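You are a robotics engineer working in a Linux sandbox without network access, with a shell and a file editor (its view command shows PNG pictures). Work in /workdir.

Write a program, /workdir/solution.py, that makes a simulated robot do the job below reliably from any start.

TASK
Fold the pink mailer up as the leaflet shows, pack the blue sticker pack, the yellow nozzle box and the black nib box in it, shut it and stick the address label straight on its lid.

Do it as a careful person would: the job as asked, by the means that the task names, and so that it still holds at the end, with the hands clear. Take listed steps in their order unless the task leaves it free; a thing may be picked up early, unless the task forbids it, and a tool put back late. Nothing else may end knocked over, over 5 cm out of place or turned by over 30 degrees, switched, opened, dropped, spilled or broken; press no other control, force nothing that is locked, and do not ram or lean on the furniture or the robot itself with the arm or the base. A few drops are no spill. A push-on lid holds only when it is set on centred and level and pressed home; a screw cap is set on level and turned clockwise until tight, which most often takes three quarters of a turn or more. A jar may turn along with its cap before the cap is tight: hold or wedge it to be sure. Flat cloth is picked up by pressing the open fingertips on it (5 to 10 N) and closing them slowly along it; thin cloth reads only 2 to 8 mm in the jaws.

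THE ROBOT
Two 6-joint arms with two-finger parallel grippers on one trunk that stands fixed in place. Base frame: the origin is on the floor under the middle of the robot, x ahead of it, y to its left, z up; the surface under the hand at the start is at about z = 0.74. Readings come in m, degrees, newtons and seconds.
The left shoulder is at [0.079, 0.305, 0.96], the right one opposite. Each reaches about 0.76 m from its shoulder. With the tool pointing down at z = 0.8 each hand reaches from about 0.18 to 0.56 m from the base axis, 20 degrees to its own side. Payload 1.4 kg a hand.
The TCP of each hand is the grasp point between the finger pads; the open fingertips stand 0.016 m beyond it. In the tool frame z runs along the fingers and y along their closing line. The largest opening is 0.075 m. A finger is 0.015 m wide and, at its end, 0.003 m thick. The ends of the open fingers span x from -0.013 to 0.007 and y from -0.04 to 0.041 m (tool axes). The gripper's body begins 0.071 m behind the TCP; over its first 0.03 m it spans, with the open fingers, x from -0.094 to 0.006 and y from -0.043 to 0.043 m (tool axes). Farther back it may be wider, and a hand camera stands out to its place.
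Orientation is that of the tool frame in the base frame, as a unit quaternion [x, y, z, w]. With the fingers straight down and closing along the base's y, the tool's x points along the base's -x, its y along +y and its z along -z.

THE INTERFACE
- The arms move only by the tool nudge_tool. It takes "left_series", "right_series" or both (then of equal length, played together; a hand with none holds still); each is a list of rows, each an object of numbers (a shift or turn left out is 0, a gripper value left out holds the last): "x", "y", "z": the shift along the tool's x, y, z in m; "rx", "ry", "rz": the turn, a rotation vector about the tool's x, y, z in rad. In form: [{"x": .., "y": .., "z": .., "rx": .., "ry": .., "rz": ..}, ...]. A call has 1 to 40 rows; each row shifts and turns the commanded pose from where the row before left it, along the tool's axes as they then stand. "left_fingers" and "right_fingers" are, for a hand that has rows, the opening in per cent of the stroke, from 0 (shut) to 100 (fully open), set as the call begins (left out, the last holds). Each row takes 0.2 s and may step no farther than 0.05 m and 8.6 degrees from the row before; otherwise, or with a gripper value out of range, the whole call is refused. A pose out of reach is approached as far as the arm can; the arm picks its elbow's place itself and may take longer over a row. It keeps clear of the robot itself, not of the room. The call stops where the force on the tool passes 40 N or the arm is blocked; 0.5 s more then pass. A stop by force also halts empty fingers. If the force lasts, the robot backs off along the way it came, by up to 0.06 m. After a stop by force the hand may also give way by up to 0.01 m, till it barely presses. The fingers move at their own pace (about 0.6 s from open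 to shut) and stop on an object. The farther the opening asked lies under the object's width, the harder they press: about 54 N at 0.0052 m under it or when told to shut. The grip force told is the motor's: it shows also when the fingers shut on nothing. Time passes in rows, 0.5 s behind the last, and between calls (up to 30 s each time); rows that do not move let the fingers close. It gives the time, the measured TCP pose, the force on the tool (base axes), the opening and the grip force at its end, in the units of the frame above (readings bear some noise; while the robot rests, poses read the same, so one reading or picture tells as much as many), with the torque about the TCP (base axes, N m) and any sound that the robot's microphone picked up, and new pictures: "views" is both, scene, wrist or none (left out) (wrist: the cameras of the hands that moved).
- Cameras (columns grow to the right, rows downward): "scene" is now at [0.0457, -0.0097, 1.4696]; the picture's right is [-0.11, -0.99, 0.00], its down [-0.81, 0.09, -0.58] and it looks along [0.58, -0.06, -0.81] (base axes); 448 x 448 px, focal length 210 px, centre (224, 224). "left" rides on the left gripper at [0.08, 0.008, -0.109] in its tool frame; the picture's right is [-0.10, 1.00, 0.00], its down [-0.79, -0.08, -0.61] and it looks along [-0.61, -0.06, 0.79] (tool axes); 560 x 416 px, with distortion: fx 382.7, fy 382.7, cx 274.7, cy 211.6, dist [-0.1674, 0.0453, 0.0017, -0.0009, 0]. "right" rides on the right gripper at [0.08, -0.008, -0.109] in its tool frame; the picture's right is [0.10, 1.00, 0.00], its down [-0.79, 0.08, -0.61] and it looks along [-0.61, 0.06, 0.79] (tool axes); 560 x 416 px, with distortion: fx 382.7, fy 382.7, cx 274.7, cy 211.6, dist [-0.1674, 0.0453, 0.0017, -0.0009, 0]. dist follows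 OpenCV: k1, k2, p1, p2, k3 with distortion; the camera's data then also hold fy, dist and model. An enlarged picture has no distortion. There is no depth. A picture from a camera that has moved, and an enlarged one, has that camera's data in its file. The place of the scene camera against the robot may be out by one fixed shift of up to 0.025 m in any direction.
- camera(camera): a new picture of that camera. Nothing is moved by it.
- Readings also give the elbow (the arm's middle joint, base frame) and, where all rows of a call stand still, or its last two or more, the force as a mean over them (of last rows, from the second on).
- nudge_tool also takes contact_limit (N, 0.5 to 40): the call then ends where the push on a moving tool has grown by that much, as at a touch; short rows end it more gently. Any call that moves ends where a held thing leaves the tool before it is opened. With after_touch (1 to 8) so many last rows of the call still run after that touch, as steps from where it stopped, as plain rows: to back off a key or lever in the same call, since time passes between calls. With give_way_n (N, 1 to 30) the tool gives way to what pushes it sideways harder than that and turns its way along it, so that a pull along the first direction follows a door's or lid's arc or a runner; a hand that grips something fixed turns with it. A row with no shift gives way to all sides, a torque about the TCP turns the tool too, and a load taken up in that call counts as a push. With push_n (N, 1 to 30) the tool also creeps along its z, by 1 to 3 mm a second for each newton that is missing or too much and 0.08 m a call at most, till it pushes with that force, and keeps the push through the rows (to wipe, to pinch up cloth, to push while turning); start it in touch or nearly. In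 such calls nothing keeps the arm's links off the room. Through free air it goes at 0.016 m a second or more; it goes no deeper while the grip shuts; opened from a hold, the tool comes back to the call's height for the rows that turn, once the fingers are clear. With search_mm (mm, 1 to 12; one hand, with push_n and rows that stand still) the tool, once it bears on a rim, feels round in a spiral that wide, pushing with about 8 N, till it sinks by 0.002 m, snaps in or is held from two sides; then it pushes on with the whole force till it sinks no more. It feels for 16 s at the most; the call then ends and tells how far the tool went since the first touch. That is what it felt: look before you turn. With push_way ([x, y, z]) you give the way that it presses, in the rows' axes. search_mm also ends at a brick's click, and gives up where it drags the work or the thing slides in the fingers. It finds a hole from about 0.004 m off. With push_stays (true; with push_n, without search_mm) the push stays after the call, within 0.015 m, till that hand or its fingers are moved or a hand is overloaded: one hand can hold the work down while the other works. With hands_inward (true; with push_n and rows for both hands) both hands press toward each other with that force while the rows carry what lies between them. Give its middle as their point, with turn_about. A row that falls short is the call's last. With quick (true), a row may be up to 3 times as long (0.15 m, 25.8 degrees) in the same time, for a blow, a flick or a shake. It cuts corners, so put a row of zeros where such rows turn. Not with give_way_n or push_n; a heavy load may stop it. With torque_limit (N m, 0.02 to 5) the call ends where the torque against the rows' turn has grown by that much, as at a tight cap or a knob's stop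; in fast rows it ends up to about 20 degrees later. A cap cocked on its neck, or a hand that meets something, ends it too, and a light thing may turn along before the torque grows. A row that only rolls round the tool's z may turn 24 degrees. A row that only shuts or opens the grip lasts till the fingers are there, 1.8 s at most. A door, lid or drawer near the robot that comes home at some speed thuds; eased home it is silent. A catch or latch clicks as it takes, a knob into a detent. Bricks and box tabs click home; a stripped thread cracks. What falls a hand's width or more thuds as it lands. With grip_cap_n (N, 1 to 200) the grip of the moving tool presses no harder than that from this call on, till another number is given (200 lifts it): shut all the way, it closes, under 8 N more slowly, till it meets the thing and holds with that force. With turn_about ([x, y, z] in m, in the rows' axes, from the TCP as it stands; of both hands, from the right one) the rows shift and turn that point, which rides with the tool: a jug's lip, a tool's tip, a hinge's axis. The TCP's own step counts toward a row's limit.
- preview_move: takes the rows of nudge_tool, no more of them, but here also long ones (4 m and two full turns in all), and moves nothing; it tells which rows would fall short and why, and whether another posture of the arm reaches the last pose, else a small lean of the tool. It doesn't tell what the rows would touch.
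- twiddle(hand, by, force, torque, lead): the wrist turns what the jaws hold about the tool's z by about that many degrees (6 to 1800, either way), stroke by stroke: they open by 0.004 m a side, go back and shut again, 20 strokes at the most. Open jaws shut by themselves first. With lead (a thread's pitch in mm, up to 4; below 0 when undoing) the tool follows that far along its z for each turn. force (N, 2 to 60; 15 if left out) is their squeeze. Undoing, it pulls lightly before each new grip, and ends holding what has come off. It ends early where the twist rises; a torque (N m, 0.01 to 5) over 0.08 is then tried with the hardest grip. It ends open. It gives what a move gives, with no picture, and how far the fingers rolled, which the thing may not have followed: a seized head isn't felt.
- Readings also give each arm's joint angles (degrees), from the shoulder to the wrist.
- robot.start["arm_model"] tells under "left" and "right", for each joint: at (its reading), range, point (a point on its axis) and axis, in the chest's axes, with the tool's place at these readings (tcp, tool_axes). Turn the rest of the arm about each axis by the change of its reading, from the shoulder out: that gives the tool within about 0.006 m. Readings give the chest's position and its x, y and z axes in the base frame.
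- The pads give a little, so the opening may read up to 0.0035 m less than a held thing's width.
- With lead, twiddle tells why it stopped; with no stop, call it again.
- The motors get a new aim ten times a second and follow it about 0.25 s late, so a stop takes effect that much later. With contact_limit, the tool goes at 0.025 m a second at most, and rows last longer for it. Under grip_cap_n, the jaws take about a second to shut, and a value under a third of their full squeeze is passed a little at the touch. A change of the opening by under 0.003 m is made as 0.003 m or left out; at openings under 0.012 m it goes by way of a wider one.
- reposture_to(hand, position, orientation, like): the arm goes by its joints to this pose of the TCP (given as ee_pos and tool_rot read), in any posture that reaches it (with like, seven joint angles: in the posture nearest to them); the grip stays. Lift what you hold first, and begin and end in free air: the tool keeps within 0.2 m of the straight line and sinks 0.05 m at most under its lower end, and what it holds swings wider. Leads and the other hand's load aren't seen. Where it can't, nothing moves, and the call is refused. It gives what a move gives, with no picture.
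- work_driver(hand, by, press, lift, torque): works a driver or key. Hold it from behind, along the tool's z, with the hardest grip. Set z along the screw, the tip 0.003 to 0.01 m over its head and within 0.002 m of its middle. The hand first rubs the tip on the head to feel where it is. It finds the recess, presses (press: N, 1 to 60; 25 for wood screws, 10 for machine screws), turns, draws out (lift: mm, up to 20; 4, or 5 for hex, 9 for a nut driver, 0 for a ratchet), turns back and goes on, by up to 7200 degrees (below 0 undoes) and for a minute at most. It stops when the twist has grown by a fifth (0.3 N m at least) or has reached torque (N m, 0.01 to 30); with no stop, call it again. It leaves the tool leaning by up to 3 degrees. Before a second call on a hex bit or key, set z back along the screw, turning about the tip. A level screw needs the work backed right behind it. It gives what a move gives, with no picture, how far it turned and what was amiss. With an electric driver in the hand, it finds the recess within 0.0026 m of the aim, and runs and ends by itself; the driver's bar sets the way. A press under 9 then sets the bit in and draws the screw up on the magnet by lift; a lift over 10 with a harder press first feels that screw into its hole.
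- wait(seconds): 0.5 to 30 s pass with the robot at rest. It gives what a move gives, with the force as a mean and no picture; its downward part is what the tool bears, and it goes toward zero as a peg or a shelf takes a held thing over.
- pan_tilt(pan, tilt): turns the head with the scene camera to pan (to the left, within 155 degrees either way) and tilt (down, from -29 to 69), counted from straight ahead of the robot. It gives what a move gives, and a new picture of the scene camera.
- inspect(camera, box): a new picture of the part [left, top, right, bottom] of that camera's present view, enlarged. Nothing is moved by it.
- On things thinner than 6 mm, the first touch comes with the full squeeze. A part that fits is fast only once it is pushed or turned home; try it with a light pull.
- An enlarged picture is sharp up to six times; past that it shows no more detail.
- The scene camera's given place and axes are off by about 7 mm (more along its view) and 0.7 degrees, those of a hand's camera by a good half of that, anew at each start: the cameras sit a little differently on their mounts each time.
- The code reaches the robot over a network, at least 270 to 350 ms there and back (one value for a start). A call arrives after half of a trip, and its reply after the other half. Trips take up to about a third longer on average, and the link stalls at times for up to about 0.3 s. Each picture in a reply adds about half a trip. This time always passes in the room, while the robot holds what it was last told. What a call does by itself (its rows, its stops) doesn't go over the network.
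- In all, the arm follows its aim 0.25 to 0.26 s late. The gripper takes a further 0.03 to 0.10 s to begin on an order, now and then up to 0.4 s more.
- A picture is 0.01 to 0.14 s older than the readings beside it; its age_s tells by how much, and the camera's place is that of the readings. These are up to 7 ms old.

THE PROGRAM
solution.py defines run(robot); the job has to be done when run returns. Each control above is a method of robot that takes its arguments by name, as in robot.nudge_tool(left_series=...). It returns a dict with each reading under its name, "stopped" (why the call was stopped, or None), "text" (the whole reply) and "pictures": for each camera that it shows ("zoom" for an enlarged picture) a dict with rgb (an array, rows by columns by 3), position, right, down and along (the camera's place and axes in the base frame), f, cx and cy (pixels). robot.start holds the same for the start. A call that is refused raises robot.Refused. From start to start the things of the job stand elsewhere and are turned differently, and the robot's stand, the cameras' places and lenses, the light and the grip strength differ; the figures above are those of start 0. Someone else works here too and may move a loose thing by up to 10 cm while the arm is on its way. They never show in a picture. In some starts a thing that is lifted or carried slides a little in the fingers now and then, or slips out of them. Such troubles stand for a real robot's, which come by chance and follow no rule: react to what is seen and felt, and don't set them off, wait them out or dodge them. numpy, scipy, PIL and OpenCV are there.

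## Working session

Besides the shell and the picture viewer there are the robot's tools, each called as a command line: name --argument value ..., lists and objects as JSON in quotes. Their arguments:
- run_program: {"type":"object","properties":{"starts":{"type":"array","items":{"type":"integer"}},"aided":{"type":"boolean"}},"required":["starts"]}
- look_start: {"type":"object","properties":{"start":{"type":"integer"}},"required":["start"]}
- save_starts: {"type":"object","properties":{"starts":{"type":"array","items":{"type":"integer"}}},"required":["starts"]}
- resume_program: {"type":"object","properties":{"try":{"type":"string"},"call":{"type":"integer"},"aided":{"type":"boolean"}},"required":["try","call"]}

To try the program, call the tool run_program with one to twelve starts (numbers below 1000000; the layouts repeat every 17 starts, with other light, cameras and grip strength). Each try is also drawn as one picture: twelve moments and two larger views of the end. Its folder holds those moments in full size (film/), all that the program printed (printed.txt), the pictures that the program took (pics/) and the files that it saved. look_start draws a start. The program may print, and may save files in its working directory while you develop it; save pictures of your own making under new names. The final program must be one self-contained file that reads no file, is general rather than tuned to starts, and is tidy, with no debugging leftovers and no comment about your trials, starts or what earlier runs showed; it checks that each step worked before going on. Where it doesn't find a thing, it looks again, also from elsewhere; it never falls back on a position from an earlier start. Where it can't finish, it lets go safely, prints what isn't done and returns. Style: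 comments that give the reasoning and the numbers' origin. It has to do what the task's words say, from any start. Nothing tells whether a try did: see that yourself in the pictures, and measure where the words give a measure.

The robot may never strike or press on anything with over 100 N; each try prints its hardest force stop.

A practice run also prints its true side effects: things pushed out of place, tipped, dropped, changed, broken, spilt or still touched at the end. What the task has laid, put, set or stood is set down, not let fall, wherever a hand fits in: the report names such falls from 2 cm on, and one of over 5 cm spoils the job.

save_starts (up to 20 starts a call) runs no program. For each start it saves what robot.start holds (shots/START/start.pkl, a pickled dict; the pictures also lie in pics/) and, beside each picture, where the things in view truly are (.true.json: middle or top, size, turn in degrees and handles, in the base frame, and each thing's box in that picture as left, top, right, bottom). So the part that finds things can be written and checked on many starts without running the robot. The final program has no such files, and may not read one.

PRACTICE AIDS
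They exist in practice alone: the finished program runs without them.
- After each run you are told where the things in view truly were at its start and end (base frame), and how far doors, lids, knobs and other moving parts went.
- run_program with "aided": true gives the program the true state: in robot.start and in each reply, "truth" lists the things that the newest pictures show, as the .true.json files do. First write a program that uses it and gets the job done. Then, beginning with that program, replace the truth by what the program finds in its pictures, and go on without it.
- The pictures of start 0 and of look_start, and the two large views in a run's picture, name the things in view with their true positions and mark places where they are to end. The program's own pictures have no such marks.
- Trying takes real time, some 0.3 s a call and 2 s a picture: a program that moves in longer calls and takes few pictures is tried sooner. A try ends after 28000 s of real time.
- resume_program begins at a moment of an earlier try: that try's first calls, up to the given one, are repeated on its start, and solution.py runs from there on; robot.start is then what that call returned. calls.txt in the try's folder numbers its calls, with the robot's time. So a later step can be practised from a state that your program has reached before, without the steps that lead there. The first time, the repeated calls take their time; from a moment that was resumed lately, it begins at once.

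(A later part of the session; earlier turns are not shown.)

```bash
cd /workdir; ls; wc -l src/* dev/*.py
```

```text
__pycache__
b.sh
dev
geo.py
last.sh
mk.sh
mont.py
pics
res.py
runs
shots
solution.py
src
start0
state
   264 src/a_motion.py
    55 src/b_mailer.py
   330 src/c_eyes.py
    38 src/d_hands.py
    57 src/e_seeing.py
   228 src/f_fold.py
     5 dev/a.py
    48 dev/cal.py
    25 dev/cal2.py
    20 dev/calls.py
    37 dev/col.py
   116 dev/dbg.py
    30 dev/e1.py
    20 dev/e2.py
    25 dev/e3.py
    41 dev/e4.py
    17 dev/e5.py
    63 dev/e6.py
    65 dev/e7.py
    17 dev/e8.py
    26 dev/e9.py
    31 dev/kin.py
    24 dev/lay.py
    20 dev/lay2.py
    81 dev/lib0.py
    43 dev/lib1.py
   123 dev/lib2.py
    57 dev/mock.py
    12 dev/ov.py
    18 dev/prim.py
    12 dev/q.py
    38 dev/rect.py
    21 dev/stiff.py
    12 dev/t1.py
    12 dev/t2.py
    14 dev/t3.py
    32 dev/t4.py
    22 dev/tips.py
    33 dev/x1.py
    44 dev/x2.py
  2176 total
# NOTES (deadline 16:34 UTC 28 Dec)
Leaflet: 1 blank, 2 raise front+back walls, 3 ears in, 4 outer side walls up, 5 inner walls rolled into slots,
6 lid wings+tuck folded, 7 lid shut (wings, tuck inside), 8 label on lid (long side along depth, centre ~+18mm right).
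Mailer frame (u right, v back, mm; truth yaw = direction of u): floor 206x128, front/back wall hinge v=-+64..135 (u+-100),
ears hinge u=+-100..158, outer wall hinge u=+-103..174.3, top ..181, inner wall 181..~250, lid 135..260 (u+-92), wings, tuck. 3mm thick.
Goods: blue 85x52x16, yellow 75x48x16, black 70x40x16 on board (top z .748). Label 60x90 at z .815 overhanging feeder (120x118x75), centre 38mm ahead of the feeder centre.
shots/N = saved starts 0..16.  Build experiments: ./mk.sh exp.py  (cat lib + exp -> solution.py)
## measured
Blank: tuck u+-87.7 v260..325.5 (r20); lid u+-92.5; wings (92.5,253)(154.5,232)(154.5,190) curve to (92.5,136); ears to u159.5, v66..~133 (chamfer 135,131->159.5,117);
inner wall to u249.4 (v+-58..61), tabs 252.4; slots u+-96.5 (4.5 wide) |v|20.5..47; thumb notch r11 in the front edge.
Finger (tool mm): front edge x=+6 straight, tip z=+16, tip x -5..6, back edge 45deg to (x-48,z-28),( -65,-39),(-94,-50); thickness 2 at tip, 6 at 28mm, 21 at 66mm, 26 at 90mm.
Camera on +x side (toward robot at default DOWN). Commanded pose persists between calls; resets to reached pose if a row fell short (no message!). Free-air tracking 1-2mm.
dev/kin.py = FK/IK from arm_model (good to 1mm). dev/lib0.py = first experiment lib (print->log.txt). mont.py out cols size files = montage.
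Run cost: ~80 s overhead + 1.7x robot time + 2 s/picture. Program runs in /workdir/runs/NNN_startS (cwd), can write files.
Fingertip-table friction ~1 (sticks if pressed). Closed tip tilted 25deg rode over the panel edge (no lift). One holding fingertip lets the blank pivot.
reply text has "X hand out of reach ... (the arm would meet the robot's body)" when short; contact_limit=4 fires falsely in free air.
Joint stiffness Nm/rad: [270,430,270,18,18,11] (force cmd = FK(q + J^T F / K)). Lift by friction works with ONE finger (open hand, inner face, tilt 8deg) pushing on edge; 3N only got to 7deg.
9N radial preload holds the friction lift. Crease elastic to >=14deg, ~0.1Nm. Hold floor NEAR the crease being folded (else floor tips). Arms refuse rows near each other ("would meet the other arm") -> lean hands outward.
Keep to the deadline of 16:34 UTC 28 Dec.
```

```bash
cd /workdir; cat src/a_motion.py src/b_mailer.py
```

```text
import numpy as np
import cv2
from scipy.ndimage import map_coordinates
from scipy.optimize import least_squares
from scipy.spatial.transform import Rotation

# All lengths are in mm, angles in degrees and forces in N. The world frame is the base frame
# lowered to the table top. The box frame has its origin under the middle of the mailer's floor,
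# U to the right along the front wall, V toward the lid and Z up.
U, V, Z = np.eye(3)
ZERO = np.zeros(3)
TABLE = np.array([0.0, 0.0, 740.0])
LEFT, RIGHT = -1, 1                     # a side is the sign of its U coordinate
NAME = {LEFT: "left", RIGHT: "right"}
TIP = np.array([0.0, 0.0, 16.0])        # the fingertips in the tool frame
OPEN = 75.0


class Failed(Exception):
    """A step did not work and cannot be mended."""


def vec(*values):
    return np.array(values, float)


def sin(angle):
    return np.sin(np.radians(angle))


def cos(angle):
    return np.cos(np.radians(angle))


def wrap(angle, period=360.0):
    return (angle + period / 2) % period - period / 2


def cross(a, b):
    """The cross product along the last axis, several times quicker than numpy's for small arrays."""
    return a[..., [1, 2, 0]] * b[..., [2, 0, 1]] - a[..., [2, 0, 1]] * b[..., [1, 2, 0]]


def spin(rotvec):
    """The matrix of a rotation vector in radians."""
    return cv2.Rodrigues(np.asarray(rotvec, float))[0]


def turn(axis, angle):
    return spin(np.radians(angle) * np.asarray(axis, float) / np.linalg.norm(axis))


def unspin(matrix):
    return Rotation.from_matrix(matrix).as_rotvec()


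def tool(camera, *leans):
    """Fingers down with the hand camera toward `camera`; each (way, angle) tips the wrist that way."""
    rot = np.column_stack([camera, cross(-Z, camera), -Z])
    for way, angle in leans:
        rot = turn(cross(Z, way), angle) @ rot
    return rot


def finger(rot, way, gap):
    """The inner edge, in the tool frame, of the tip of the finger that lies toward `way`."""
    return TIP + np.sign(rot[:, 1] @ way) * gap / 2 * V


class Frame:
    """A place and a turn on the table. Yaw 0 is square to the robot, with V pointing ahead."""

    def __init__(self, x, y, yaw):
        self.origin, self.yaw = vec(x, y, 0), yaw
        self.rot = turn(Z, yaw - 90)

    def world(self, points):
        return np.asarray(points) @ self.rot.T + self.origin

    def local(self, points):
        return (np.asarray(points) - self.origin) @ self.rot

    def pose(self, place, rot, force=ZERO, point=TIP):
        return Pose(self.world(place), self.rot @ rot, self.rot @ force, point)


class Pose:
    """The tool's `point` at `place`, turned by `rot` and pushing with `force`, in the world frame."""

    def __init__(self, place, rot, force=ZERO, point=TIP):
        self.place, self.rot, self.force, self.point = place, rot, force, point

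    def at(self, point):
        return self.place + self.rot @ (point - self.point)

    def moved(self, shift=ZERO, force=ZERO):
        return Pose(self.place + shift, self.rot, force, self.point)

    def toward(self, other, share):
        start = self.at(other.point)
        return Pose(start + share * (other.place - start),
                    spin(share * unspin(other.rot @ self.rot.T)) @ self.rot,
                    self.force + share * (other.force - self.force), other.point)


class Arm:
    """One arm: its kinematics, how it truly stands against its readings, and its last command."""

    JOINTS = [0, 1, 3, 4, 5, 6]         # the third of the seven listed joints is fixed
    # N mm per radian, measured by pressing on the table. Commanding the deflection that a force
    # causes lets a soft arm push with a known force and keep its fingertip in place.
    STIFFNESS = 1000 * vec(270, 430, 270, 18, 18, 11)

    def __init__(self, start, side):
        self.name = NAME[side]
        model = start["arm_model"][self.name]
        chest, axes = 1000 * np.array(start["chest position"]) - TABLE, np.array(start["chest axes"])
        self.home = np.radians(model["at"])[self.JOINTS]
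        self.low, self.high = np.radians(model["range"])[self.JOINTS].T
        self.points = 1000 * np.array(model["point"])[self.JOINTS] @ axes + chest
        self.axes = np.array(model["axis"])[self.JOINTS] @ axes
        self.axes /= np.linalg.norm(self.axes, axis=1, keepdims=True)
        self.tcp = 1000 * np.array(model["tcp"]) @ axes + chest
        self.rot = spin(unspin((np.array(model["tool_axes"]) @ axes).T))
        self.offsets = np.zeros(6)      # true joint angles less the read ones
        self.shift = np.zeros(3)        # true place of the shoulder less the modelled one
        self.mount = np.zeros(6)        # the hand camera's error on its mount: shift, rotation vector
        self.read(start)
        self.rebase()

    def read(self, reply):
        self.joints = np.radians(reply[self.name + "_joint angles"])[self.JOINTS]
        self.reading = (1000 * np.array(reply[self.name + "_ee_pos"]) - TABLE,
                        Rotation.from_quat(reply[self.name + "_tool_rot"]).as_matrix())
        self.gap = 1000 * reply[self.name + "_finger_gap"]
        self.force = np.array(reply[self.name + "_force"])

    def rebase(self):
        """After a stop the robot's command is the pose that it has reached."""
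        self.command, self.aim, self.seed = self.reading, self.here(), self.joints + self.offsets

    def chain(self, joints):
        """The TCP, the tool's rotation, and a point and the axis of each joint."""
        rot, shift, points, axes = np.eye(3), ZERO, np.empty((6, 3)), np.empty((6, 3))
        for i in range(6):
            points[i], axes[i] = rot @ self.points[i] + shift, rot @ self.axes[i]
            step = spin(axes[i] * (joints[i] - self.home[i]))
            rot, shift = step @ rot, step @ (shift - points[i]) + points[i]
        return rot @ self.tcp + shift, rot @ self.rot, points, axes

    def true_pose(self, joints, reading):
        """The read pose, corrected by what the joint offsets do to the model."""
        place, rot = self.chain(joints)[:2]
        true_place, true_rot = self.chain(joints + self.offsets)[:2]
        return reading[0] + true_place - place + self.shift, true_rot @ rot.T @ reading[1]

    def here(self, point=TIP):
        place, rot = self.true_pose(self.joints, self.reading)
        return Pose(place + rot @ point, rot, ZERO, point)

    def solve(self, pose, seed=None, margin=1.0):
        """True joint angles for a pose, `margin` degrees inside their limits, and the miss in mm."""
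        joints = self.seed if seed is None else seed
        target, room = pose.at(ZERO) - self.shift, np.radians(margin)
        for _ in range(40):
            place, rot, points, axes = self.chain(joints)
            error = np.r_[target - place, 200 * unspin(pose.rot @ rot.T)]
            if np.linalg.norm(error) < 0.02:
                break
            jacobian = np.r_[cross(axes, place - points).T, 200 * axes.T]
            step = jacobian.T @ np.linalg.solve(jacobian @ jacobian.T + 50 * np.eye(6), error)
            joints = np.clip(joints + step / max(1, np.abs(step).max() / 0.4),
                             self.low + self.offsets + room, self.high + self.offsets - room)
        return joints, np.linalg.norm(error)

    def order(self, pose):
        """The pose to command, in the robot's own terms, so that the tool truly gets to `pose`."""
        self.seed, self.miss = self.solve(pose)
        if self.miss > 1:               # at a joint's limit the search can stray; start it afresh
            self.seed, self.miss = min((self.seed, self.miss), self.solve(pose, self.home), key=lambda found: found[1])
        points, axes = self.chain(self.seed)[2:]
        bend = cross(axes, pose.place - self.shift - points) @ pose.force / self.STIFFNESS
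        return self.chain(np.clip(self.seed - self.offsets + bend, self.low + 0.01, self.high - 0.01))[:2]


class Rig:
    """Both arms and the cameras, moved through lists of poses."""

    def __init__(self, robot):
        self.robot = robot
        self.arm = {side: Arm(robot.start, side) for side in NAME}
        self.reply = robot.start
        self.heard = ""

    def take(self, reply):
        self.reply = reply
        self.heard += reply["text"]
        for arm in self.arm.values():
            arm.read(reply)
        return reply

    def rows(self, ways, step):
        """Commands for each hand along its way; the hands reach their n-th poses together."""
        commands = {side: [self.arm[side].command] for side in ways}
        for i in range(max(map(len, ways.values()))):
            legs = {side: (self.arm[side].aim, way[min(i, len(way) - 1)]) for side, way in ways.items()}
            count = 1
            for a, b in legs.values():
                length = max(np.linalg.norm(b.at(p) - a.at(p)) for p in (ZERO, b.point))
                angle = np.degrees(np.linalg.norm(unspin(b.rot @ a.rot.T)))
                # Forces are ramped by 5 N a row, so that the arm does not ring.
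                count = max(count, length / step, angle / 7.5, np.linalg.norm(b.force - a.force) / 5)
            count = int(np.ceil(count - 1e-6))
            for k in range(1, count + 1):
                for side, (a, b) in legs.items():
                    commands[side].append(self.arm[side].order(a.toward(b, k / count)))
                    self.arm[side].aim = b
        rows = {side: [] for side in ways}
        for k in range(len(commands[side]) - 1):
            legs = {side: (*c[k], c[k + 1][0] - c[k][0], unspin(c[k][1].T @ c[k + 1][1]))
                    for side, c in commands.items()}
            # A row may step 50 mm and 8.6 degrees (0.15 rad) at most.
            parts = int(max(max(np.linalg.norm(d) / 49, np.linalg.norm(w) / 0.147)
                            for _, _, d, w in legs.values())) + 1
            for side, (_, rot, shift, twist) in legs.items():
                for j in range(parts):
                    local = (rot @ spin(twist * j / parts)).T @ shift / 1000
                    rows[side].append(np.r_[local, twist] / parts)
        return rows

    def go(self, ways, step=45.0, gaps=None, hold=0, views=None, **options):
        """Move along `ways` (side: a pose or a list of them) at `step` mm a row, then rest `hold` rows.

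        `gaps` (side: opening) are set as the move begins. Returns whether the move ran to its end.
        """
        ways = {side: way if isinstance(way, list) else [way] for side, way in ways.items()}
        rows = {side: r + [np.zeros(6)] * hold for side, r in self.rows(ways, step).items()}
        total = len(next(iter(rows.values())))
        for first in range(0, total, 40):
            call = dict(options, views=views) if views and first + 40 >= total else dict(options)
            for side, series in rows.items():
                arm, series = self.arm[side], series[first:first + 40]
                call[arm.name + "_series"] = [dict(zip(("x", "y", "z", "rx", "ry", "rz"), map(float, row)))
                                              for row in series]
                if gaps and side in gaps:
                    call[arm.name + "_fingers"] = float(np.clip(100 * gaps[side] / OPEN, 0, 100))
                for row in series:
                    place, rot = arm.command
                    arm.command = place + rot @ (1000 * row[:3]), rot @ spin(row[3:])
            reply = self.take(self.robot.nudge_tool(**call))
            short = [side for side in NAME if reply["stopped"] or NAME[side] + " hand out of reach" in reply["text"]]
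            for side in short:
                self.arm[side].rebase()
            if short:
                return False
        return True

    def move(self, side, way, step=45.0, gap=None, **options):
        return self.go({side: way}, step, None if gap is None else {side: gap}, **options)

    def grip(self, side, gap, hold=3, **options):
        """Set the opening without moving. Returns the opening reached."""
        self.move(side, self.arm[side].aim, gap=gap, hold=hold, **options)
        return self.arm[side].gap


# The blank's die line, measured in pictures: for each panel its parent, its crease (a point and the
# way in which the panel runs out from it) and its outline. Side panels are given for the right side.
CARD = 3.0
MIDDLE_PANELS = {
    "floor": (None, None, None, [(-103, -64), (103, -64), (103, 64), (-103, 64)]),
    "front": ("floor", (0, -64), (0, -1), [(-100, -135), (100, -135), (100, -64), (-100, -64)]),
    "back": ("floor", (0, 64), (0, 1), [(-100, 64), (100, 64), (100, 135), (-100, 135)]),
    "lid": ("back", (0, 135), (0, 1), [(-92.5, 135), (92.5, 135), (92.5, 260), (-92.5, 260)]),
    "tuck": ("lid", (0, 260), (0, 1), [(-87.7, 260), (87.7, 260), (87.7, 305.5), (82, 319.6), (67.7, 325.5),
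                                       (-67.7, 325.5), (-82, 319.6), (-87.7, 305.5)]),
}
SIDE_PANELS = {
    "front ear": ("front", (100, 0), (1, 0), [(100, -134), (135, -131), (159.5, -117), (159.5, -66), (100, -66)]),
    "back ear": ("back", (100, 0), (1, 0), [(100, 66), (159.5, 66), (159.5, 117), (135, 131), (100, 134)]),
    "outer": ("floor", (103, 0), (1, 0), [(103, -65), (174.3, -65), (174.3, 65), (103, 65)]),
    "top": ("outer", (174.3, 0), (1, 0), [(174.3, -61), (181, -61), (181, 61), (174.3, 61)]),
    "inner": ("top", (181, 0), (1, 0), [(181, -61), (249.4, -58), (249.4, 58), (181, 61)]),
    "wing": ("lid", (92.5, 0), (1, 0), [(92.5, 136), (112, 141), (130, 154), (144, 171), (154.5, 190),
                                        (154.5, 232), (92.5, 253)]),
}


def panel_table():
    """Panels by name, or by (name, side): parent, crease point, crease axis, outline."""
    table = {}
    for side, panels in ((None, MIDDLE_PANELS), (LEFT, SIDE_PANELS), (RIGHT, SIDE_PANELS)):
        mirror = vec(side or 1, 1, 1)
        for name, (parent, point, way, outline) in panels.items():
            corners = np.column_stack([outline, np.zeros(len(outline))]) * mirror
            crease = (vec(*point, CARD / 2) * mirror, cross(vec(*way, 0) * mirror, Z)) if parent else (None, None)
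            table[(name, side) if side else name] = ((parent, side) if parent in SIDE_PANELS else parent,
                                                     *crease, corners[::side or 1])
    return table


PANELS = panel_table()


def fold(angles):
    """Rotation and shift of each panel in the box frame when the creases stand at `angles`."""
    placed = {"floor": (np.eye(3), ZERO)}
    for key, (parent, point, axis, _) in PANELS.items():
        if parent:
            rot, shift = placed[parent]
            bend = turn(axis, angles.get(key, 0.0))
            placed[key] = rot @ bend, shift + rot @ (point - bend @ point)
    return placed


def slabs(angles):
    """The corners of each panel's two faces in the box frame."""
    return {key: np.r_[PANELS[key][3], PANELS[key][3] + CARD * Z] @ rot.T + shift
            for key, (rot, shift) in fold(angles).items()}
```

```bash
cd /workdir; cat src/c_eyes.py src/d_hands.py src/e_seeing.py
```

```text
# Pinkness is about 0.2 on the card, 0 on anything grey and -0.09 on the green table.
PINK, GREEN = 0.08, -0.03


class View:
    """A picture and the camera that took it. `rot` holds the picture's right, down and along."""

    def __init__(self, picture):
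        self.lens = [picture["f"], picture.get("fy", picture["f"])], [picture["cx"] - 0.5, picture["cy"] - 0.5]
        self.dist = picture.get("dist", np.zeros(5))
        self.place = 1000 * np.array(picture["position"]) - TABLE
        self.rot = spin(unspin(np.column_stack([picture[key] for key in ("right", "down", "along")])))
        self.rgb = cv2.GaussianBlur(picture["rgb"].astype(np.float32), (0, 0), 0.8)
        self.light = self.rgb.sum(2) + 30
        # The cameras squeeze highlights, which bleaches sunlit card; the logarithm undoes that.
        red, green, blue = -np.log(1 - self.rgb.transpose(2, 0, 1) / 262)
        self.pink = (red + blue - 2 * green) / (red + green + blue + 0.2)

    def shift_by(self, motion, pivot):
        """Correct the camera's place by a shift and a rotation vector about `pivot`."""
        rot = spin(motion[3:])
        self.place, self.rot = pivot + rot @ (self.place - pivot) + motion[:3], rot @ self.rot

    def project(self, points):
        """Pixels of world points, and whether they lie in the picture."""
        seen = (points - self.place) @ self.rot
        depth = np.maximum(seen[..., 2], 1.0)
        x, y = seen[..., 0] / depth, seen[..., 1] / depth
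        k1, k2, p1, p2 = self.dist[:4]
        square = np.minimum(x * x + y * y, 2.0)
        radial = 1 + k1 * square + k2 * square * square
        pixels = np.stack([x * radial + 2 * p1 * x * y + p2 * (square + 2 * x * x),
                           y * radial + 2 * p2 * x * y + p1 * (square + 2 * y * y)], -1) * self.lens[0] + self.lens[1]
        return pixels, (depth > 20) & (pixels > 4).all(-1) & (pixels < np.array(self.light.shape[::-1]) - 5).all(-1)

    @staticmethod
    def sample(image, pixels):
        return map_coordinates(image, [pixels[..., 1], pixels[..., 0]], order=1, mode="nearest")

    def plan(self, image, height, corner, size, scale):
        """`image` drawn on the level plane at `height`; rows run along x, columns along y, from `corner`."""
        x, y = np.meshgrid(*(c + np.arange(0, s, scale) for c, s in zip(corner, size)), indexing="ij")
        pixels, seen = self.project(np.stack([x, y, np.full(x.shape, height)], -1))
        pixels = np.where(seen[..., None], pixels, -9).astype(np.float32)
        return cv2.remap(image, pixels, None, cv2.INTER_LINEAR)


def edge_table(step=5.0):
    """Points along each panel's outline: panel, place, outward normal and the crease it lies on."""
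    table = []
    for key, (_, _, _, outline) in PANELS.items():
        creases = {k: p[1:3] for k, p in PANELS.items() if p[0] and key in (k, p[0])}
        for a, b in zip(outline, np.roll(outline, -1, 0)):
            length = np.linalg.norm(b - a)
            on = [k for k, (point, axis) in creases.items()
                  if max(np.linalg.norm(cross(p - point, axis)) for p in (a, b)) < 2]
            for t in np.arange(step / 2, length - 2, step):
                point = a + (b - a) * t / length
                if not (key == "front" and abs(point[0]) < 13):     # the thumb notch
                    table.append((key, point, cross((b - a) / length, Z), on[0] if on else None))
    return table


EDGES = edge_table()


def lineage(key):
    """The creases between the floor and a panel."""
    return [key] + lineage(PANELS[key][0]) if PANELS[key][0] else []


class Mailer:
    """The mailer as it stands: its frame and the angles of its creases."""

    def __init__(self, box, angles):
        self.box, self.angles = box, dict(angles)
        self.placed = {key: (box.rot @ rot, box.world(shift)) for key, (rot, shift) in fold(angles).items()}

    def hits(self, eye, points):
        """For the ray from `eye` through each point: how far away it first meets the card, in mm."""
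        rays = (points - eye) / np.linalg.norm(points - eye, axis=-1, keepdims=True)
        nearest = np.full(len(points), np.inf)
        for key, (rot, shift) in self.placed.items():
            start, ways, outline = (eye - shift) @ rot, rays @ rot, PANELS[key][3]
            reach = (CARD * (start[2] > 0) - start[2]) / np.where(abs(ways[:, 2]) < 1e-6, 1e-6, ways[:, 2])
            spots = start + reach[:, None] * ways
            inside = (cross(np.roll(outline, -1, 0) - outline, spots[:, None] - outline)[..., 2] >= 0).all(1)
            nearest = np.where(inside & (reach > 0), np.minimum(nearest, reach), nearest)
        return nearest

    def edges(self, view):
        """The edges that `view` sees: panels, places, pixels, outward normals, whether card lies behind."""
        keys, points, outward = [], [], []
        for key, point, normal, crease in EDGES:
            if crease is None or abs(self.angles.get(crease, 0)) > 30:
                rot, shift = self.placed[key]
                facing = (view.place - shift) @ rot[:, 2] > 0
                keys.append(key)
                points.append(rot @ (point + CARD * facing * Z) + shift)
                outward.append((rot @ normal, rot @ cross(Z, normal)))
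        points, outward = np.array(points), np.array(outward)
        pixels, seen = view.project(points)
        across, along = (view.project(points + outward[:, i])[0] - pixels for i in (0, 1))
        normals = along[:, ::-1] * [1, -1] / (np.linalg.norm(along, axis=1, keepdims=True) + 1e-9)
        slant = (across * normals).sum(1)
        normals *= np.sign(slant)[:, None]
        distance = np.linalg.norm(points - view.place, axis=1)
        # A panel seen nearly edge-on shows its cut edge instead of a face.
        seen &= abs(slant) > 0.2 * view.lens[0][0] / distance
        seen &= self.hits(view.place, points - 2 * outward[:, 0]) > distance - 8
        backed = np.isfinite(self.hits(view.place, points + 6 * outward[:, 0]))
        return [k for k, s in zip(keys, seen) if s], points[seen], pixels[seen], normals[seen], backed[seen]


def edge_offsets(view, pixels, normals, backed, reach):
    """How many pixels outside the expected edge the card ends, and where such an edge was found."""
    steps = np.arange(-reach - 5, reach + 5.1, 0.5)
    line = pixels[:, None] + normals[:, None] * steps[:, None]
    pink, light, red = (view.sample(image, line) for image in (view.pink, view.light, view.rgb[..., 0]))

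    def at(profile, shift):
        return profile[:, 10 + 2 * shift:len(steps) - 10 + 2 * shift]
    drop = (at(red, -1) - at(red, 1)) / (at(red, -3) + 20)
    # The hands are grey and dark: their outline in front of the card is no edge of the card.
    open_table = (at(pink, 5) < GREEN) | ((at(pink, 5) < PINK / 2) & (at(light, 5) > 0.6 * at(light, -3)))
    strength = (at(pink, -3) > PINK) * np.where(backed[:, None], abs(drop) * (at(pink, 3) > PINK), drop * open_table)
    best = (strength * (1 - 0.5 * abs(at(steps[None], 0)) / reach)).argmax(1).clip(1, strength.shape[1] - 2)
    before, peak, after = (strength[np.arange(len(best)), best + i] for i in (-1, 0, 1))
    fine = (0.25 * (after - before) / np.maximum(2 * peak - before - after, 1e-3)).clip(-0.5, 0.5)
    return steps[best + 10] + fine, peak > 0.05


def fit_mailer(mailer, views, slack, box_slack=0.0, creases=None, reach=(8, 5, 3, 2, 2), backed_too=True):
    """Fit the mailer's edges to those in `views`, searching `reach` mm to either side in each round.

    The slacks say how far the cameras (mm, rad), the box (mm) and the `creases` (degrees) may be off.
    Returns the fitted mailer, the last round's information matrix and the share of edges found.
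    """
    creases = creases or {}
    names = list(creases)
    prior = np.r_[box_slack, box_slack, box_slack / 150, np.radians(list(creases.values())),
                  np.tile(np.repeat(slack, 3), len(views))] + 1e-6
    total, first = np.zeros(len(prior)), 3 + len(names)
    for radius in reach:
        rows, offsets, owners, expected = [], [], [], []
        for i, view in enumerate(views):
            keys, points, pixels, normals, backed = mailer.edges(view)
            if not keys:
                continue
            grad = np.column_stack([((view.project(points + e)[0] - pixels) * normals).sum(1) for e in np.eye(3)])
            scale = np.linalg.norm(grad, axis=1)
            offset, found = edge_offsets(view, pixels, normals, backed, max(3.0, round(radius * np.median(scale))))
            found &= backed_too | ~backed
            row = np.zeros((len(keys), len(prior)))
            row[:, :2], row[:, 2] = grad[:, :2], cross(points - mailer.box.origin, grad)[:, 2]
            for j, name in enumerate(names):
                rot, shift = mailer.placed[name]
                moves = [name in lineage(key) for key in keys]
                row[:, 3 + j] = moves * (cross(points - rot @ PANELS[name][1] - shift, grad) @ rot @ PANELS[name][2])
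            row[:, first + 6 * i:first + 6 * i + 6] = -np.c_[grad, cross(points - view.place, grad)]
            rows.append((row / scale[:, None])[found])
            offsets.append((offset / scale)[found])
            owners += [key for key, f in zip(keys, found) if f]
            expected += keys
        if len(owners) < 12:
            return mailer, np.diag(prior ** -2), {}
        rows, offsets, step = np.concatenate(rows), np.concatenate(offsets), np.zeros(len(prior))
        # Cauchy weights, tightened step by step; neighbouring points share their error of about 1 mm.
        for width in np.geomspace(radius, max(0.5, radius / 5), 6):
            weights = 1 / (1 + ((offsets - rows @ step) / width) ** 2) / max(1.0, width) ** 2
            information = rows.T @ (weights[:, None] * rows) + np.diag(prior ** -2)
            step = np.linalg.solve(information, rows.T @ (weights * offsets) - total / prior ** 2)
        total += step
        turned = {name: mailer.angles.get(name, 0) + np.degrees(s) for name, s in zip(names, step[3:])}
        mailer = Mailer(Frame(*(mailer.box.origin[:2] + step[:2]), mailer.box.yaw + np.degrees(step[2])),
                        {**mailer.angles, **turned})
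        for view, motion in zip(views, step[first:].reshape(-1, 6)):
            view.shift_by(motion, view.place)
    fitting = [key for key, close in zip(owners, abs(offsets - rows @ step) < 1.5) if close]
    return mailer, information, {key: (fitting.count(key), expected.count(key)) for key in set(expected)}


def match_outline(mailer, views, shift, swing):
    """Slide (by up to `shift` mm) and turn the mailer till pink lies inside its outline and none outside."""
    spread = max(4.0, shift / 5)
    grid = np.stack(np.meshgrid(*[np.arange(-shift, shift + 1, spread)] * 2, [0.0]), -1).reshape(-1, 1, 3)
    turns = np.arange(-swing, swing + 0.1, min(swing, spread / 2.5))
    scores = np.zeros((len(turns), len(grid)))
    for view in views:
        _, points, _, normals, backed = mailer.edges(view)
        points, normals = points[~backed][::2] - mailer.box.origin, normals[~backed][::2]
        if len(points):
            margin = spread * view.lens[0][0] / np.linalg.norm(mailer.box.origin - view.place)
            colour = cv2.GaussianBlur(1.0 * (view.pink > PINK) - (view.pink < GREEN), (0, 0), margin / 2)
            for i, angle in enumerate(turns):
                pixels, seen = view.project(points @ turn(Z, angle).T + mailer.box.origin + grid)
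                inner, outer = (view.sample(colour, pixels + s * margin * normals) for s in (-1, 1))
                scores[i] += ((inner.clip(0) * (-outer).clip(0)) * seen).sum(1)
    i, j = np.unravel_index(scores.argmax(), scores.shape)
    return Mailer(Frame(*(mailer.box.origin + grid[j, 0])[:2], mailer.box.yaw + turns[i]), mailer.angles)


def find_blank(view):
    """The flat blank anywhere on the table, by laying its shape over a plan of the pink areas."""
    scale, corner = 5, (-150, -800)
    pink = view.plan(1.0 * (view.pink > PINK) - (view.pink < GREEN), CARD, corner, (1300, 1600), scale)
    best = (0.0, None)
    for yaw in range(-180, 180, 4):
        shape = np.zeros((141, 141), np.float32)
        for _, _, _, outline in PANELS.values():
            cv2.fillConvexPoly(shape, np.rint(Frame(0, 0, yaw).world(outline)[:, 1::-1] / scale + 70).astype(int), 1)
        shape = 2 * shape - cv2.dilate(shape, np.ones((9, 9)))
        score, (column, row) = cv2.minMaxLoc(cv2.matchTemplate(pink.astype(np.float32), shape, cv2.TM_CCORR))[1::2]
        if score > best[0]:
            best = score, Frame(corner[0] + scale * (row + 70), corner[1] + scale * (column + 70), yaw)
    # In full view the blank and the table around it score about 6000.
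    return best[1] if best[0] > 2000 else None


class HandView(View):
    """A hand camera's picture, placed by the arm's calibration instead of its bare readings."""

    def __init__(self, picture, arm):
        super().__init__(picture)
        self.arm, self.joints, self.reading, self.gap = arm, arm.joints, arm.reading, arm.gap
        self.on_tool = (self.place - arm.reading[0]) @ arm.reading[1], arm.reading[1].T @ self.rot
        self.seat()

    def seat(self):
        self.tool = place, rot = self.arm.true_pose(self.joints, self.reading)
        self.place = place + rot @ (self.on_tool[0] + self.arm.mount[:3])
        self.rot = rot @ spin(self.arm.mount[3:]) @ self.on_tool[1]

    def tips(self):
        """The pixels at which the front corners of the two fingertips should be."""
        corners = [TIP + vec(6, side * (self.gap / 2 + 1.5), 0) for side in NAME]
        return self.project(corners @ self.tool[1].T + self.tool[0])[0]


def seen_tips(views):
    """The apexes of the dark fingers in a hand's pictures; they stay put while the background changes."""
    light = np.percentile([view.light for view in views], 75, axis=0).astype(np.float32)
    found = []
    for left, top in (views[0].tips() - [26, 24]).astype(int):
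        window = cv2.resize(light[top:top + 64, left:left + 52], None, fx=4, fy=4, interpolation=cv2.INTER_CUBIC)
        dark = window < (np.percentile(window, 8) + np.median(window[:40])) / 2
        _, labels, stats, _ = cv2.connectedComponentsWithStats(dark.astype(np.uint8))
        label = 1 + stats[1:, 4].argmax()
        row = stats[label, 1]
        columns = np.nonzero(labels[min(row + 10, 255)] == label)[0]
        # 2.5 px under its apex a finger is 9 px wide; any other shape is something else.
        good = 28 <= len(columns) <= 44
        found.append((left + columns.mean() / 4 - 0.4, top + row / 4 - 0.5) if good else (np.nan, np.nan))
    return np.array(found)


def calibrate(arms, views, box):
    """Fit the arms' errors and the blank's frame to pictures of the flat blank and of the fingertips.

    Returns the frame and by how many mm each picture disagrees with the fitted model.
    """
    # The spreads of joint offsets, shoulder place and camera mount, and of the blank's first estimate.
    prior = np.r_[np.tile(np.r_[np.radians([1.5] * 3 + [3] * 3), [6.0] * 3, [3.0] * 3, [0.008] * 3], 2), 20, 20, 3]
    tips = {arm: seen_tips([view for view in views if view.arm is arm]) for arm in arms}
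    firsts = {view.arm: view for view in views}

    def apply(values):
        for arm, own in zip(arms, values[:30].reshape(2, 15)):
            arm.offsets, arm.shift, arm.mount = own[:6], own[6:9], own[9:]
        for view in views:
            view.seat()
        return Frame(*(box.origin[:2] + values[-3:-1]), box.yaw + values[-1])

    def errors(values):
        frame = apply(values)
        return [np.r_[frame.world(place) - view.place, unspin(frame.rot @ rot @ view.rot.T)]
                for view, place, rot, _ in measured]

    def residuals(values):
        poses = [whiten @ error for error, (*_, whiten) in zip(errors(values), measured)]
        fingers = [2 * np.nan_to_num(firsts[arm].tips() - tips[arm]).ravel() for arm in arms]
        return np.concatenate([*poses, *fingers, values / prior])

    values = np.zeros(len(prior))
    for first_round in (True, False, False):
        blank, measured = Mailer(apply(values), {}), []
        for view in views:
            start = match_outline(blank, [view], 55, 8) if first_round else blank
            slack, reach = ((15, 0.06), (14, 10, 6, 3, 2, 2)) if first_round else ((5, 0.02), (6, 4, 2, 2))
            _, information, share = fit_mailer(start, [view], slack, reach=reach, backed_too=False)
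            if sum(found for found, _ in share.values()) >= 40:
                # Edges are found to 0.3 mm, and the arm's model holds to about 0.7 mm and 0.15 degrees.
                spread = 0.1 * np.linalg.inv(information)[3:, 3:] + np.diag([0.7] * 3 + [0.0025] * 3) ** 2
                measured.append((view, start.box.local(view.place), start.box.rot.T @ view.rot,
                                 np.linalg.inv(np.linalg.cholesky(spread))))
        values = least_squares(residuals, values, x_scale=prior, loss="soft_l1" if first_round else "cauchy",
                               f_scale=3.0, max_nfev=12).x
    return apply(values), [(view, np.linalg.norm(error[:3])) for error, (view, *_) in zip(errors(values), measured)]


def choose_place(view, box):
    """The table's front edge, and the frame in which the blank and the hands have most room to work."""
    scale, corner = 3, vec(140, -650)
    pink, light = (view.plan(image, 0, corner, (750, 1300), scale) for image in (view.pink, view.light))
    free = cv2.morphologyEx(((pink < GREEN) | (pink > PINK)).astype(np.uint8), cv2.MORPH_OPEN, np.ones((5, 5)))
    edge = corner[0] + scale * np.median(free[:, 80:-80].argmax(0))
    for _, _, _, outline in PANELS.values():
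        cv2.fillConvexPoly(free, np.rint((box.world(outline)[:, 1::-1] - corner[::-1]) / scale).astype(int), 1)
    free[:int((edge - corner[0]) / scale) + 2] = 1
    taken = cv2.morphologyEx(1 - free, cv2.MORPH_OPEN, np.ones((7, 7)))
    # The dark feeder stands 75 mm high and is in the hands' way; the board of goods is low.
    tall = cv2.morphologyEx(taken * (light < 0.6 * np.median(light[pink < GREEN])), cv2.MORPH_OPEN, np.ones((13, 13)))
    rooms = [scale * (cv2.distanceTransform(1 - mask, cv2.DIST_L2, 3) - cv2.distanceTransform(mask, cv2.DIST_L2, 3))
             for mask in (taken, tall)]
    outline = np.array([point for _, point, _, crease in EDGES if crease is None][::4])
    hands = np.array([(s * u, v, 0) for s in NAME for u, v in ((290, -10), (295, 40), (295, 90), (215, 130), (215, 180))])
    tips = vec([-268, 0, 0], [268, 0, 0])
    # The hand that lifts the front wall has to stay 212 mm out, clear of the robot's mounting plate.
    # It needs table to stand on in front of the wall, or else the wall must overhang the table.
    depths = [x for x in range(348, 500, 4) if x - 135 > edge + 24 or edge - 42 < x - 135 < edge - 20]

    def cost(frame):
        total = 0.1 * (frame.origin[0] - 350) + (frame.origin[1] / 50) ** 2 + (frame.yaw / 3) ** 2
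        for points, room, wanted in ((outline, rooms[0], 15), (tips, rooms[0], 25), (hands, rooms[1], 30)):
            gaps = map_coordinates(room, ((frame.world(points)[:, :2] - corner) / scale).T, order=1, mode="nearest")
            total += (np.maximum(0, wanted - gaps).max() / 3) ** 2
        return total
    return edge, min((Frame(x, y, yaw) for x in depths for y in range(-170, 131, 6) for yaw in (-8, -4, 0, 4, 8)), key=cost)


class Hands:
    """Moves that all steps share. Places are in the box frame."""

    def at(self, place, rot, force=ZERO, point=TIP):
        return self.box.pose(vec(*place), rot, force, point)

    def felt(self, side):
        """Where the point that the hand was last aimed by has got to."""
        arm = self.rig.arm[side]
        return self.box.local(arm.here(arm.aim.point).place)

    def way_to(self, side, pose, height):
        """Straight up to `height`, across and down to `pose`."""
        now = self.rig.arm[side].aim
        rise = [p.moved(max(0.0, height - p.at(TIP)[2]) * Z) for p in (now, pose)]
        return rise + [pose]

    def hop(self, poses, height, gaps=None, **options):
        return self.rig.go({side: self.way_to(side, pose, height) for side, pose in poses.items()},
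                           gaps=gaps, **options)

    def unload(self, side):
        """End a push before the hand leaves, or its sprung-back arm would drag the card."""
        return self.rig.move(side, self.rig.arm[side].aim.moved())

    def take_stand(self, side, pose, place, rot, force, height):
        """This hand goes to `pose`; the other holds the card down at `place` with its shut fingertips."""
        work, hold = self.way_to(side, pose, height), self.way_to(-side, self.at((*place, 14), rot), height)
        # The working hand makes room before the other comes in.
        self.rig.go({side: work, -side: hold[:1] + hold}, gaps={side: 40, -side: 0})
        self.st('hop') #dbg
        self.press(-side, place, rot, force)

    def press(self, side, place, rot, force):
        self.rig.move(side, [self.at((*place, 8), rot), self.at((*place, CARD), rot, -5 * Z)], 6, hold=1)
        self.rig.move(side, self.at((*place, self.felt(side)[2]), rot, (4 - force) * Z))


class Seeing(Hands):
    """Finding the mailer, and keeping track of it."""

    def hand_views(self):
        return [HandView(self.rig.reply["pictures"][arm.name], arm)
                for arm in self.rig.arm.values() if arm.name in self.rig.reply["pictures"]]

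    def scene_view(self, points=None):
        """The head camera's picture, enlarged around `points`, and corrected once the camera is calibrated."""
        if points is None:
            view = View(self.rig.robot.camera(camera="scene")["pictures"]["scene"])
        else:
            pixels = self.scene.project(points)[0]
            middle, half = (pixels.min(0) + pixels.max(0)) / 2, max(38, np.ptp(pixels, axis=0).max() / 2 + 4)
            size = np.array(self.scene.light.shape[::-1] * 2)
            window = np.r_[middle - half, middle + half].clip(0, size).astype(int).tolist()
            view = View(self.rig.robot.inspect(camera="scene", box=window)["pictures"]["zoom"])
        view.shift_by(self.scene_error, view.place)
        return view

    def park(self):
        """Both hands up and out to the sides, where they hide nothing from the head camera."""
        self.rig.go({s: self.way_to(s, Pose(vec(250, -s * 440, 240), tool(-U)), 200) for s in NAME},
                    gaps={LEFT: OPEN, RIGHT: OPEN})

    def find_mailer(self):
        self.scene_error = np.zeros(6)
        self.park()
        self.scene = self.scene_view()
        self.box = find_blank(self.scene)
        if self.box is None:
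            raise Failed("the flat mailer is not to be seen")

    def calibrate_arms(self):
        """Picture the blank from postures like those of the work to come, and fit the arms' errors."""
        stand = Frame(np.clip(self.box.origin[0], 350, 400), np.clip(self.box.origin[1], -90, 90), 0)
        views = []
        for u, v, z, swing, forward, outward in ((130, 70, 170, 0, 5, 10), (110, 110, 130, 0, 35, 12), (140, -20, 125, 0, 0, 28),
                                                 (100, 20, 150, 45, 18, 18), (90, -20, 125, 90, 5, 30), (105, -40, 190, 80, 12, 12)):
            poses = {s: stand.pose(vec(s * u, v, z), tool(turn(Z, s * swing) @ -V, (-V, forward), (s * U, outward)))
                     for s in NAME}
            self.rig.go(poses, hold=2, views="wrist")
            if MOCK: self.st('view') #dbg
            if MOCK: continue #dbg
            views += self.hand_views()
        if MOCK: return #dbg
        self.box, errors = calibrate(list(self.rig.arm.values()), views, self.box)
        print('cal', np.array([e for _, e in errors]), *[f'\n  {np.degrees(a.offsets)} {a.shift} {a.mount[:3]}' for a in self.rig.arm.values()]) #dbg
        for arm in self.rig.arm.values():
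            arm.aim, arm.seed = arm.here(), arm.joints + arm.offsets
        blank = Mailer(self.box, {})
        start, place, rot = match_outline(blank, [self.scene], 50, 3), self.scene.place, self.scene.rot
        self.scene.shift_by(np.r_[self.box.origin - start.box.origin, ZERO], place)
        fit_mailer(blank, [self.scene], (15, 0.012), reach=(12, 8, 6, 6), backed_too=False)
        self.scene_error = np.r_[self.scene.place - place, unspin(self.scene.rot @ rot.T)]
```

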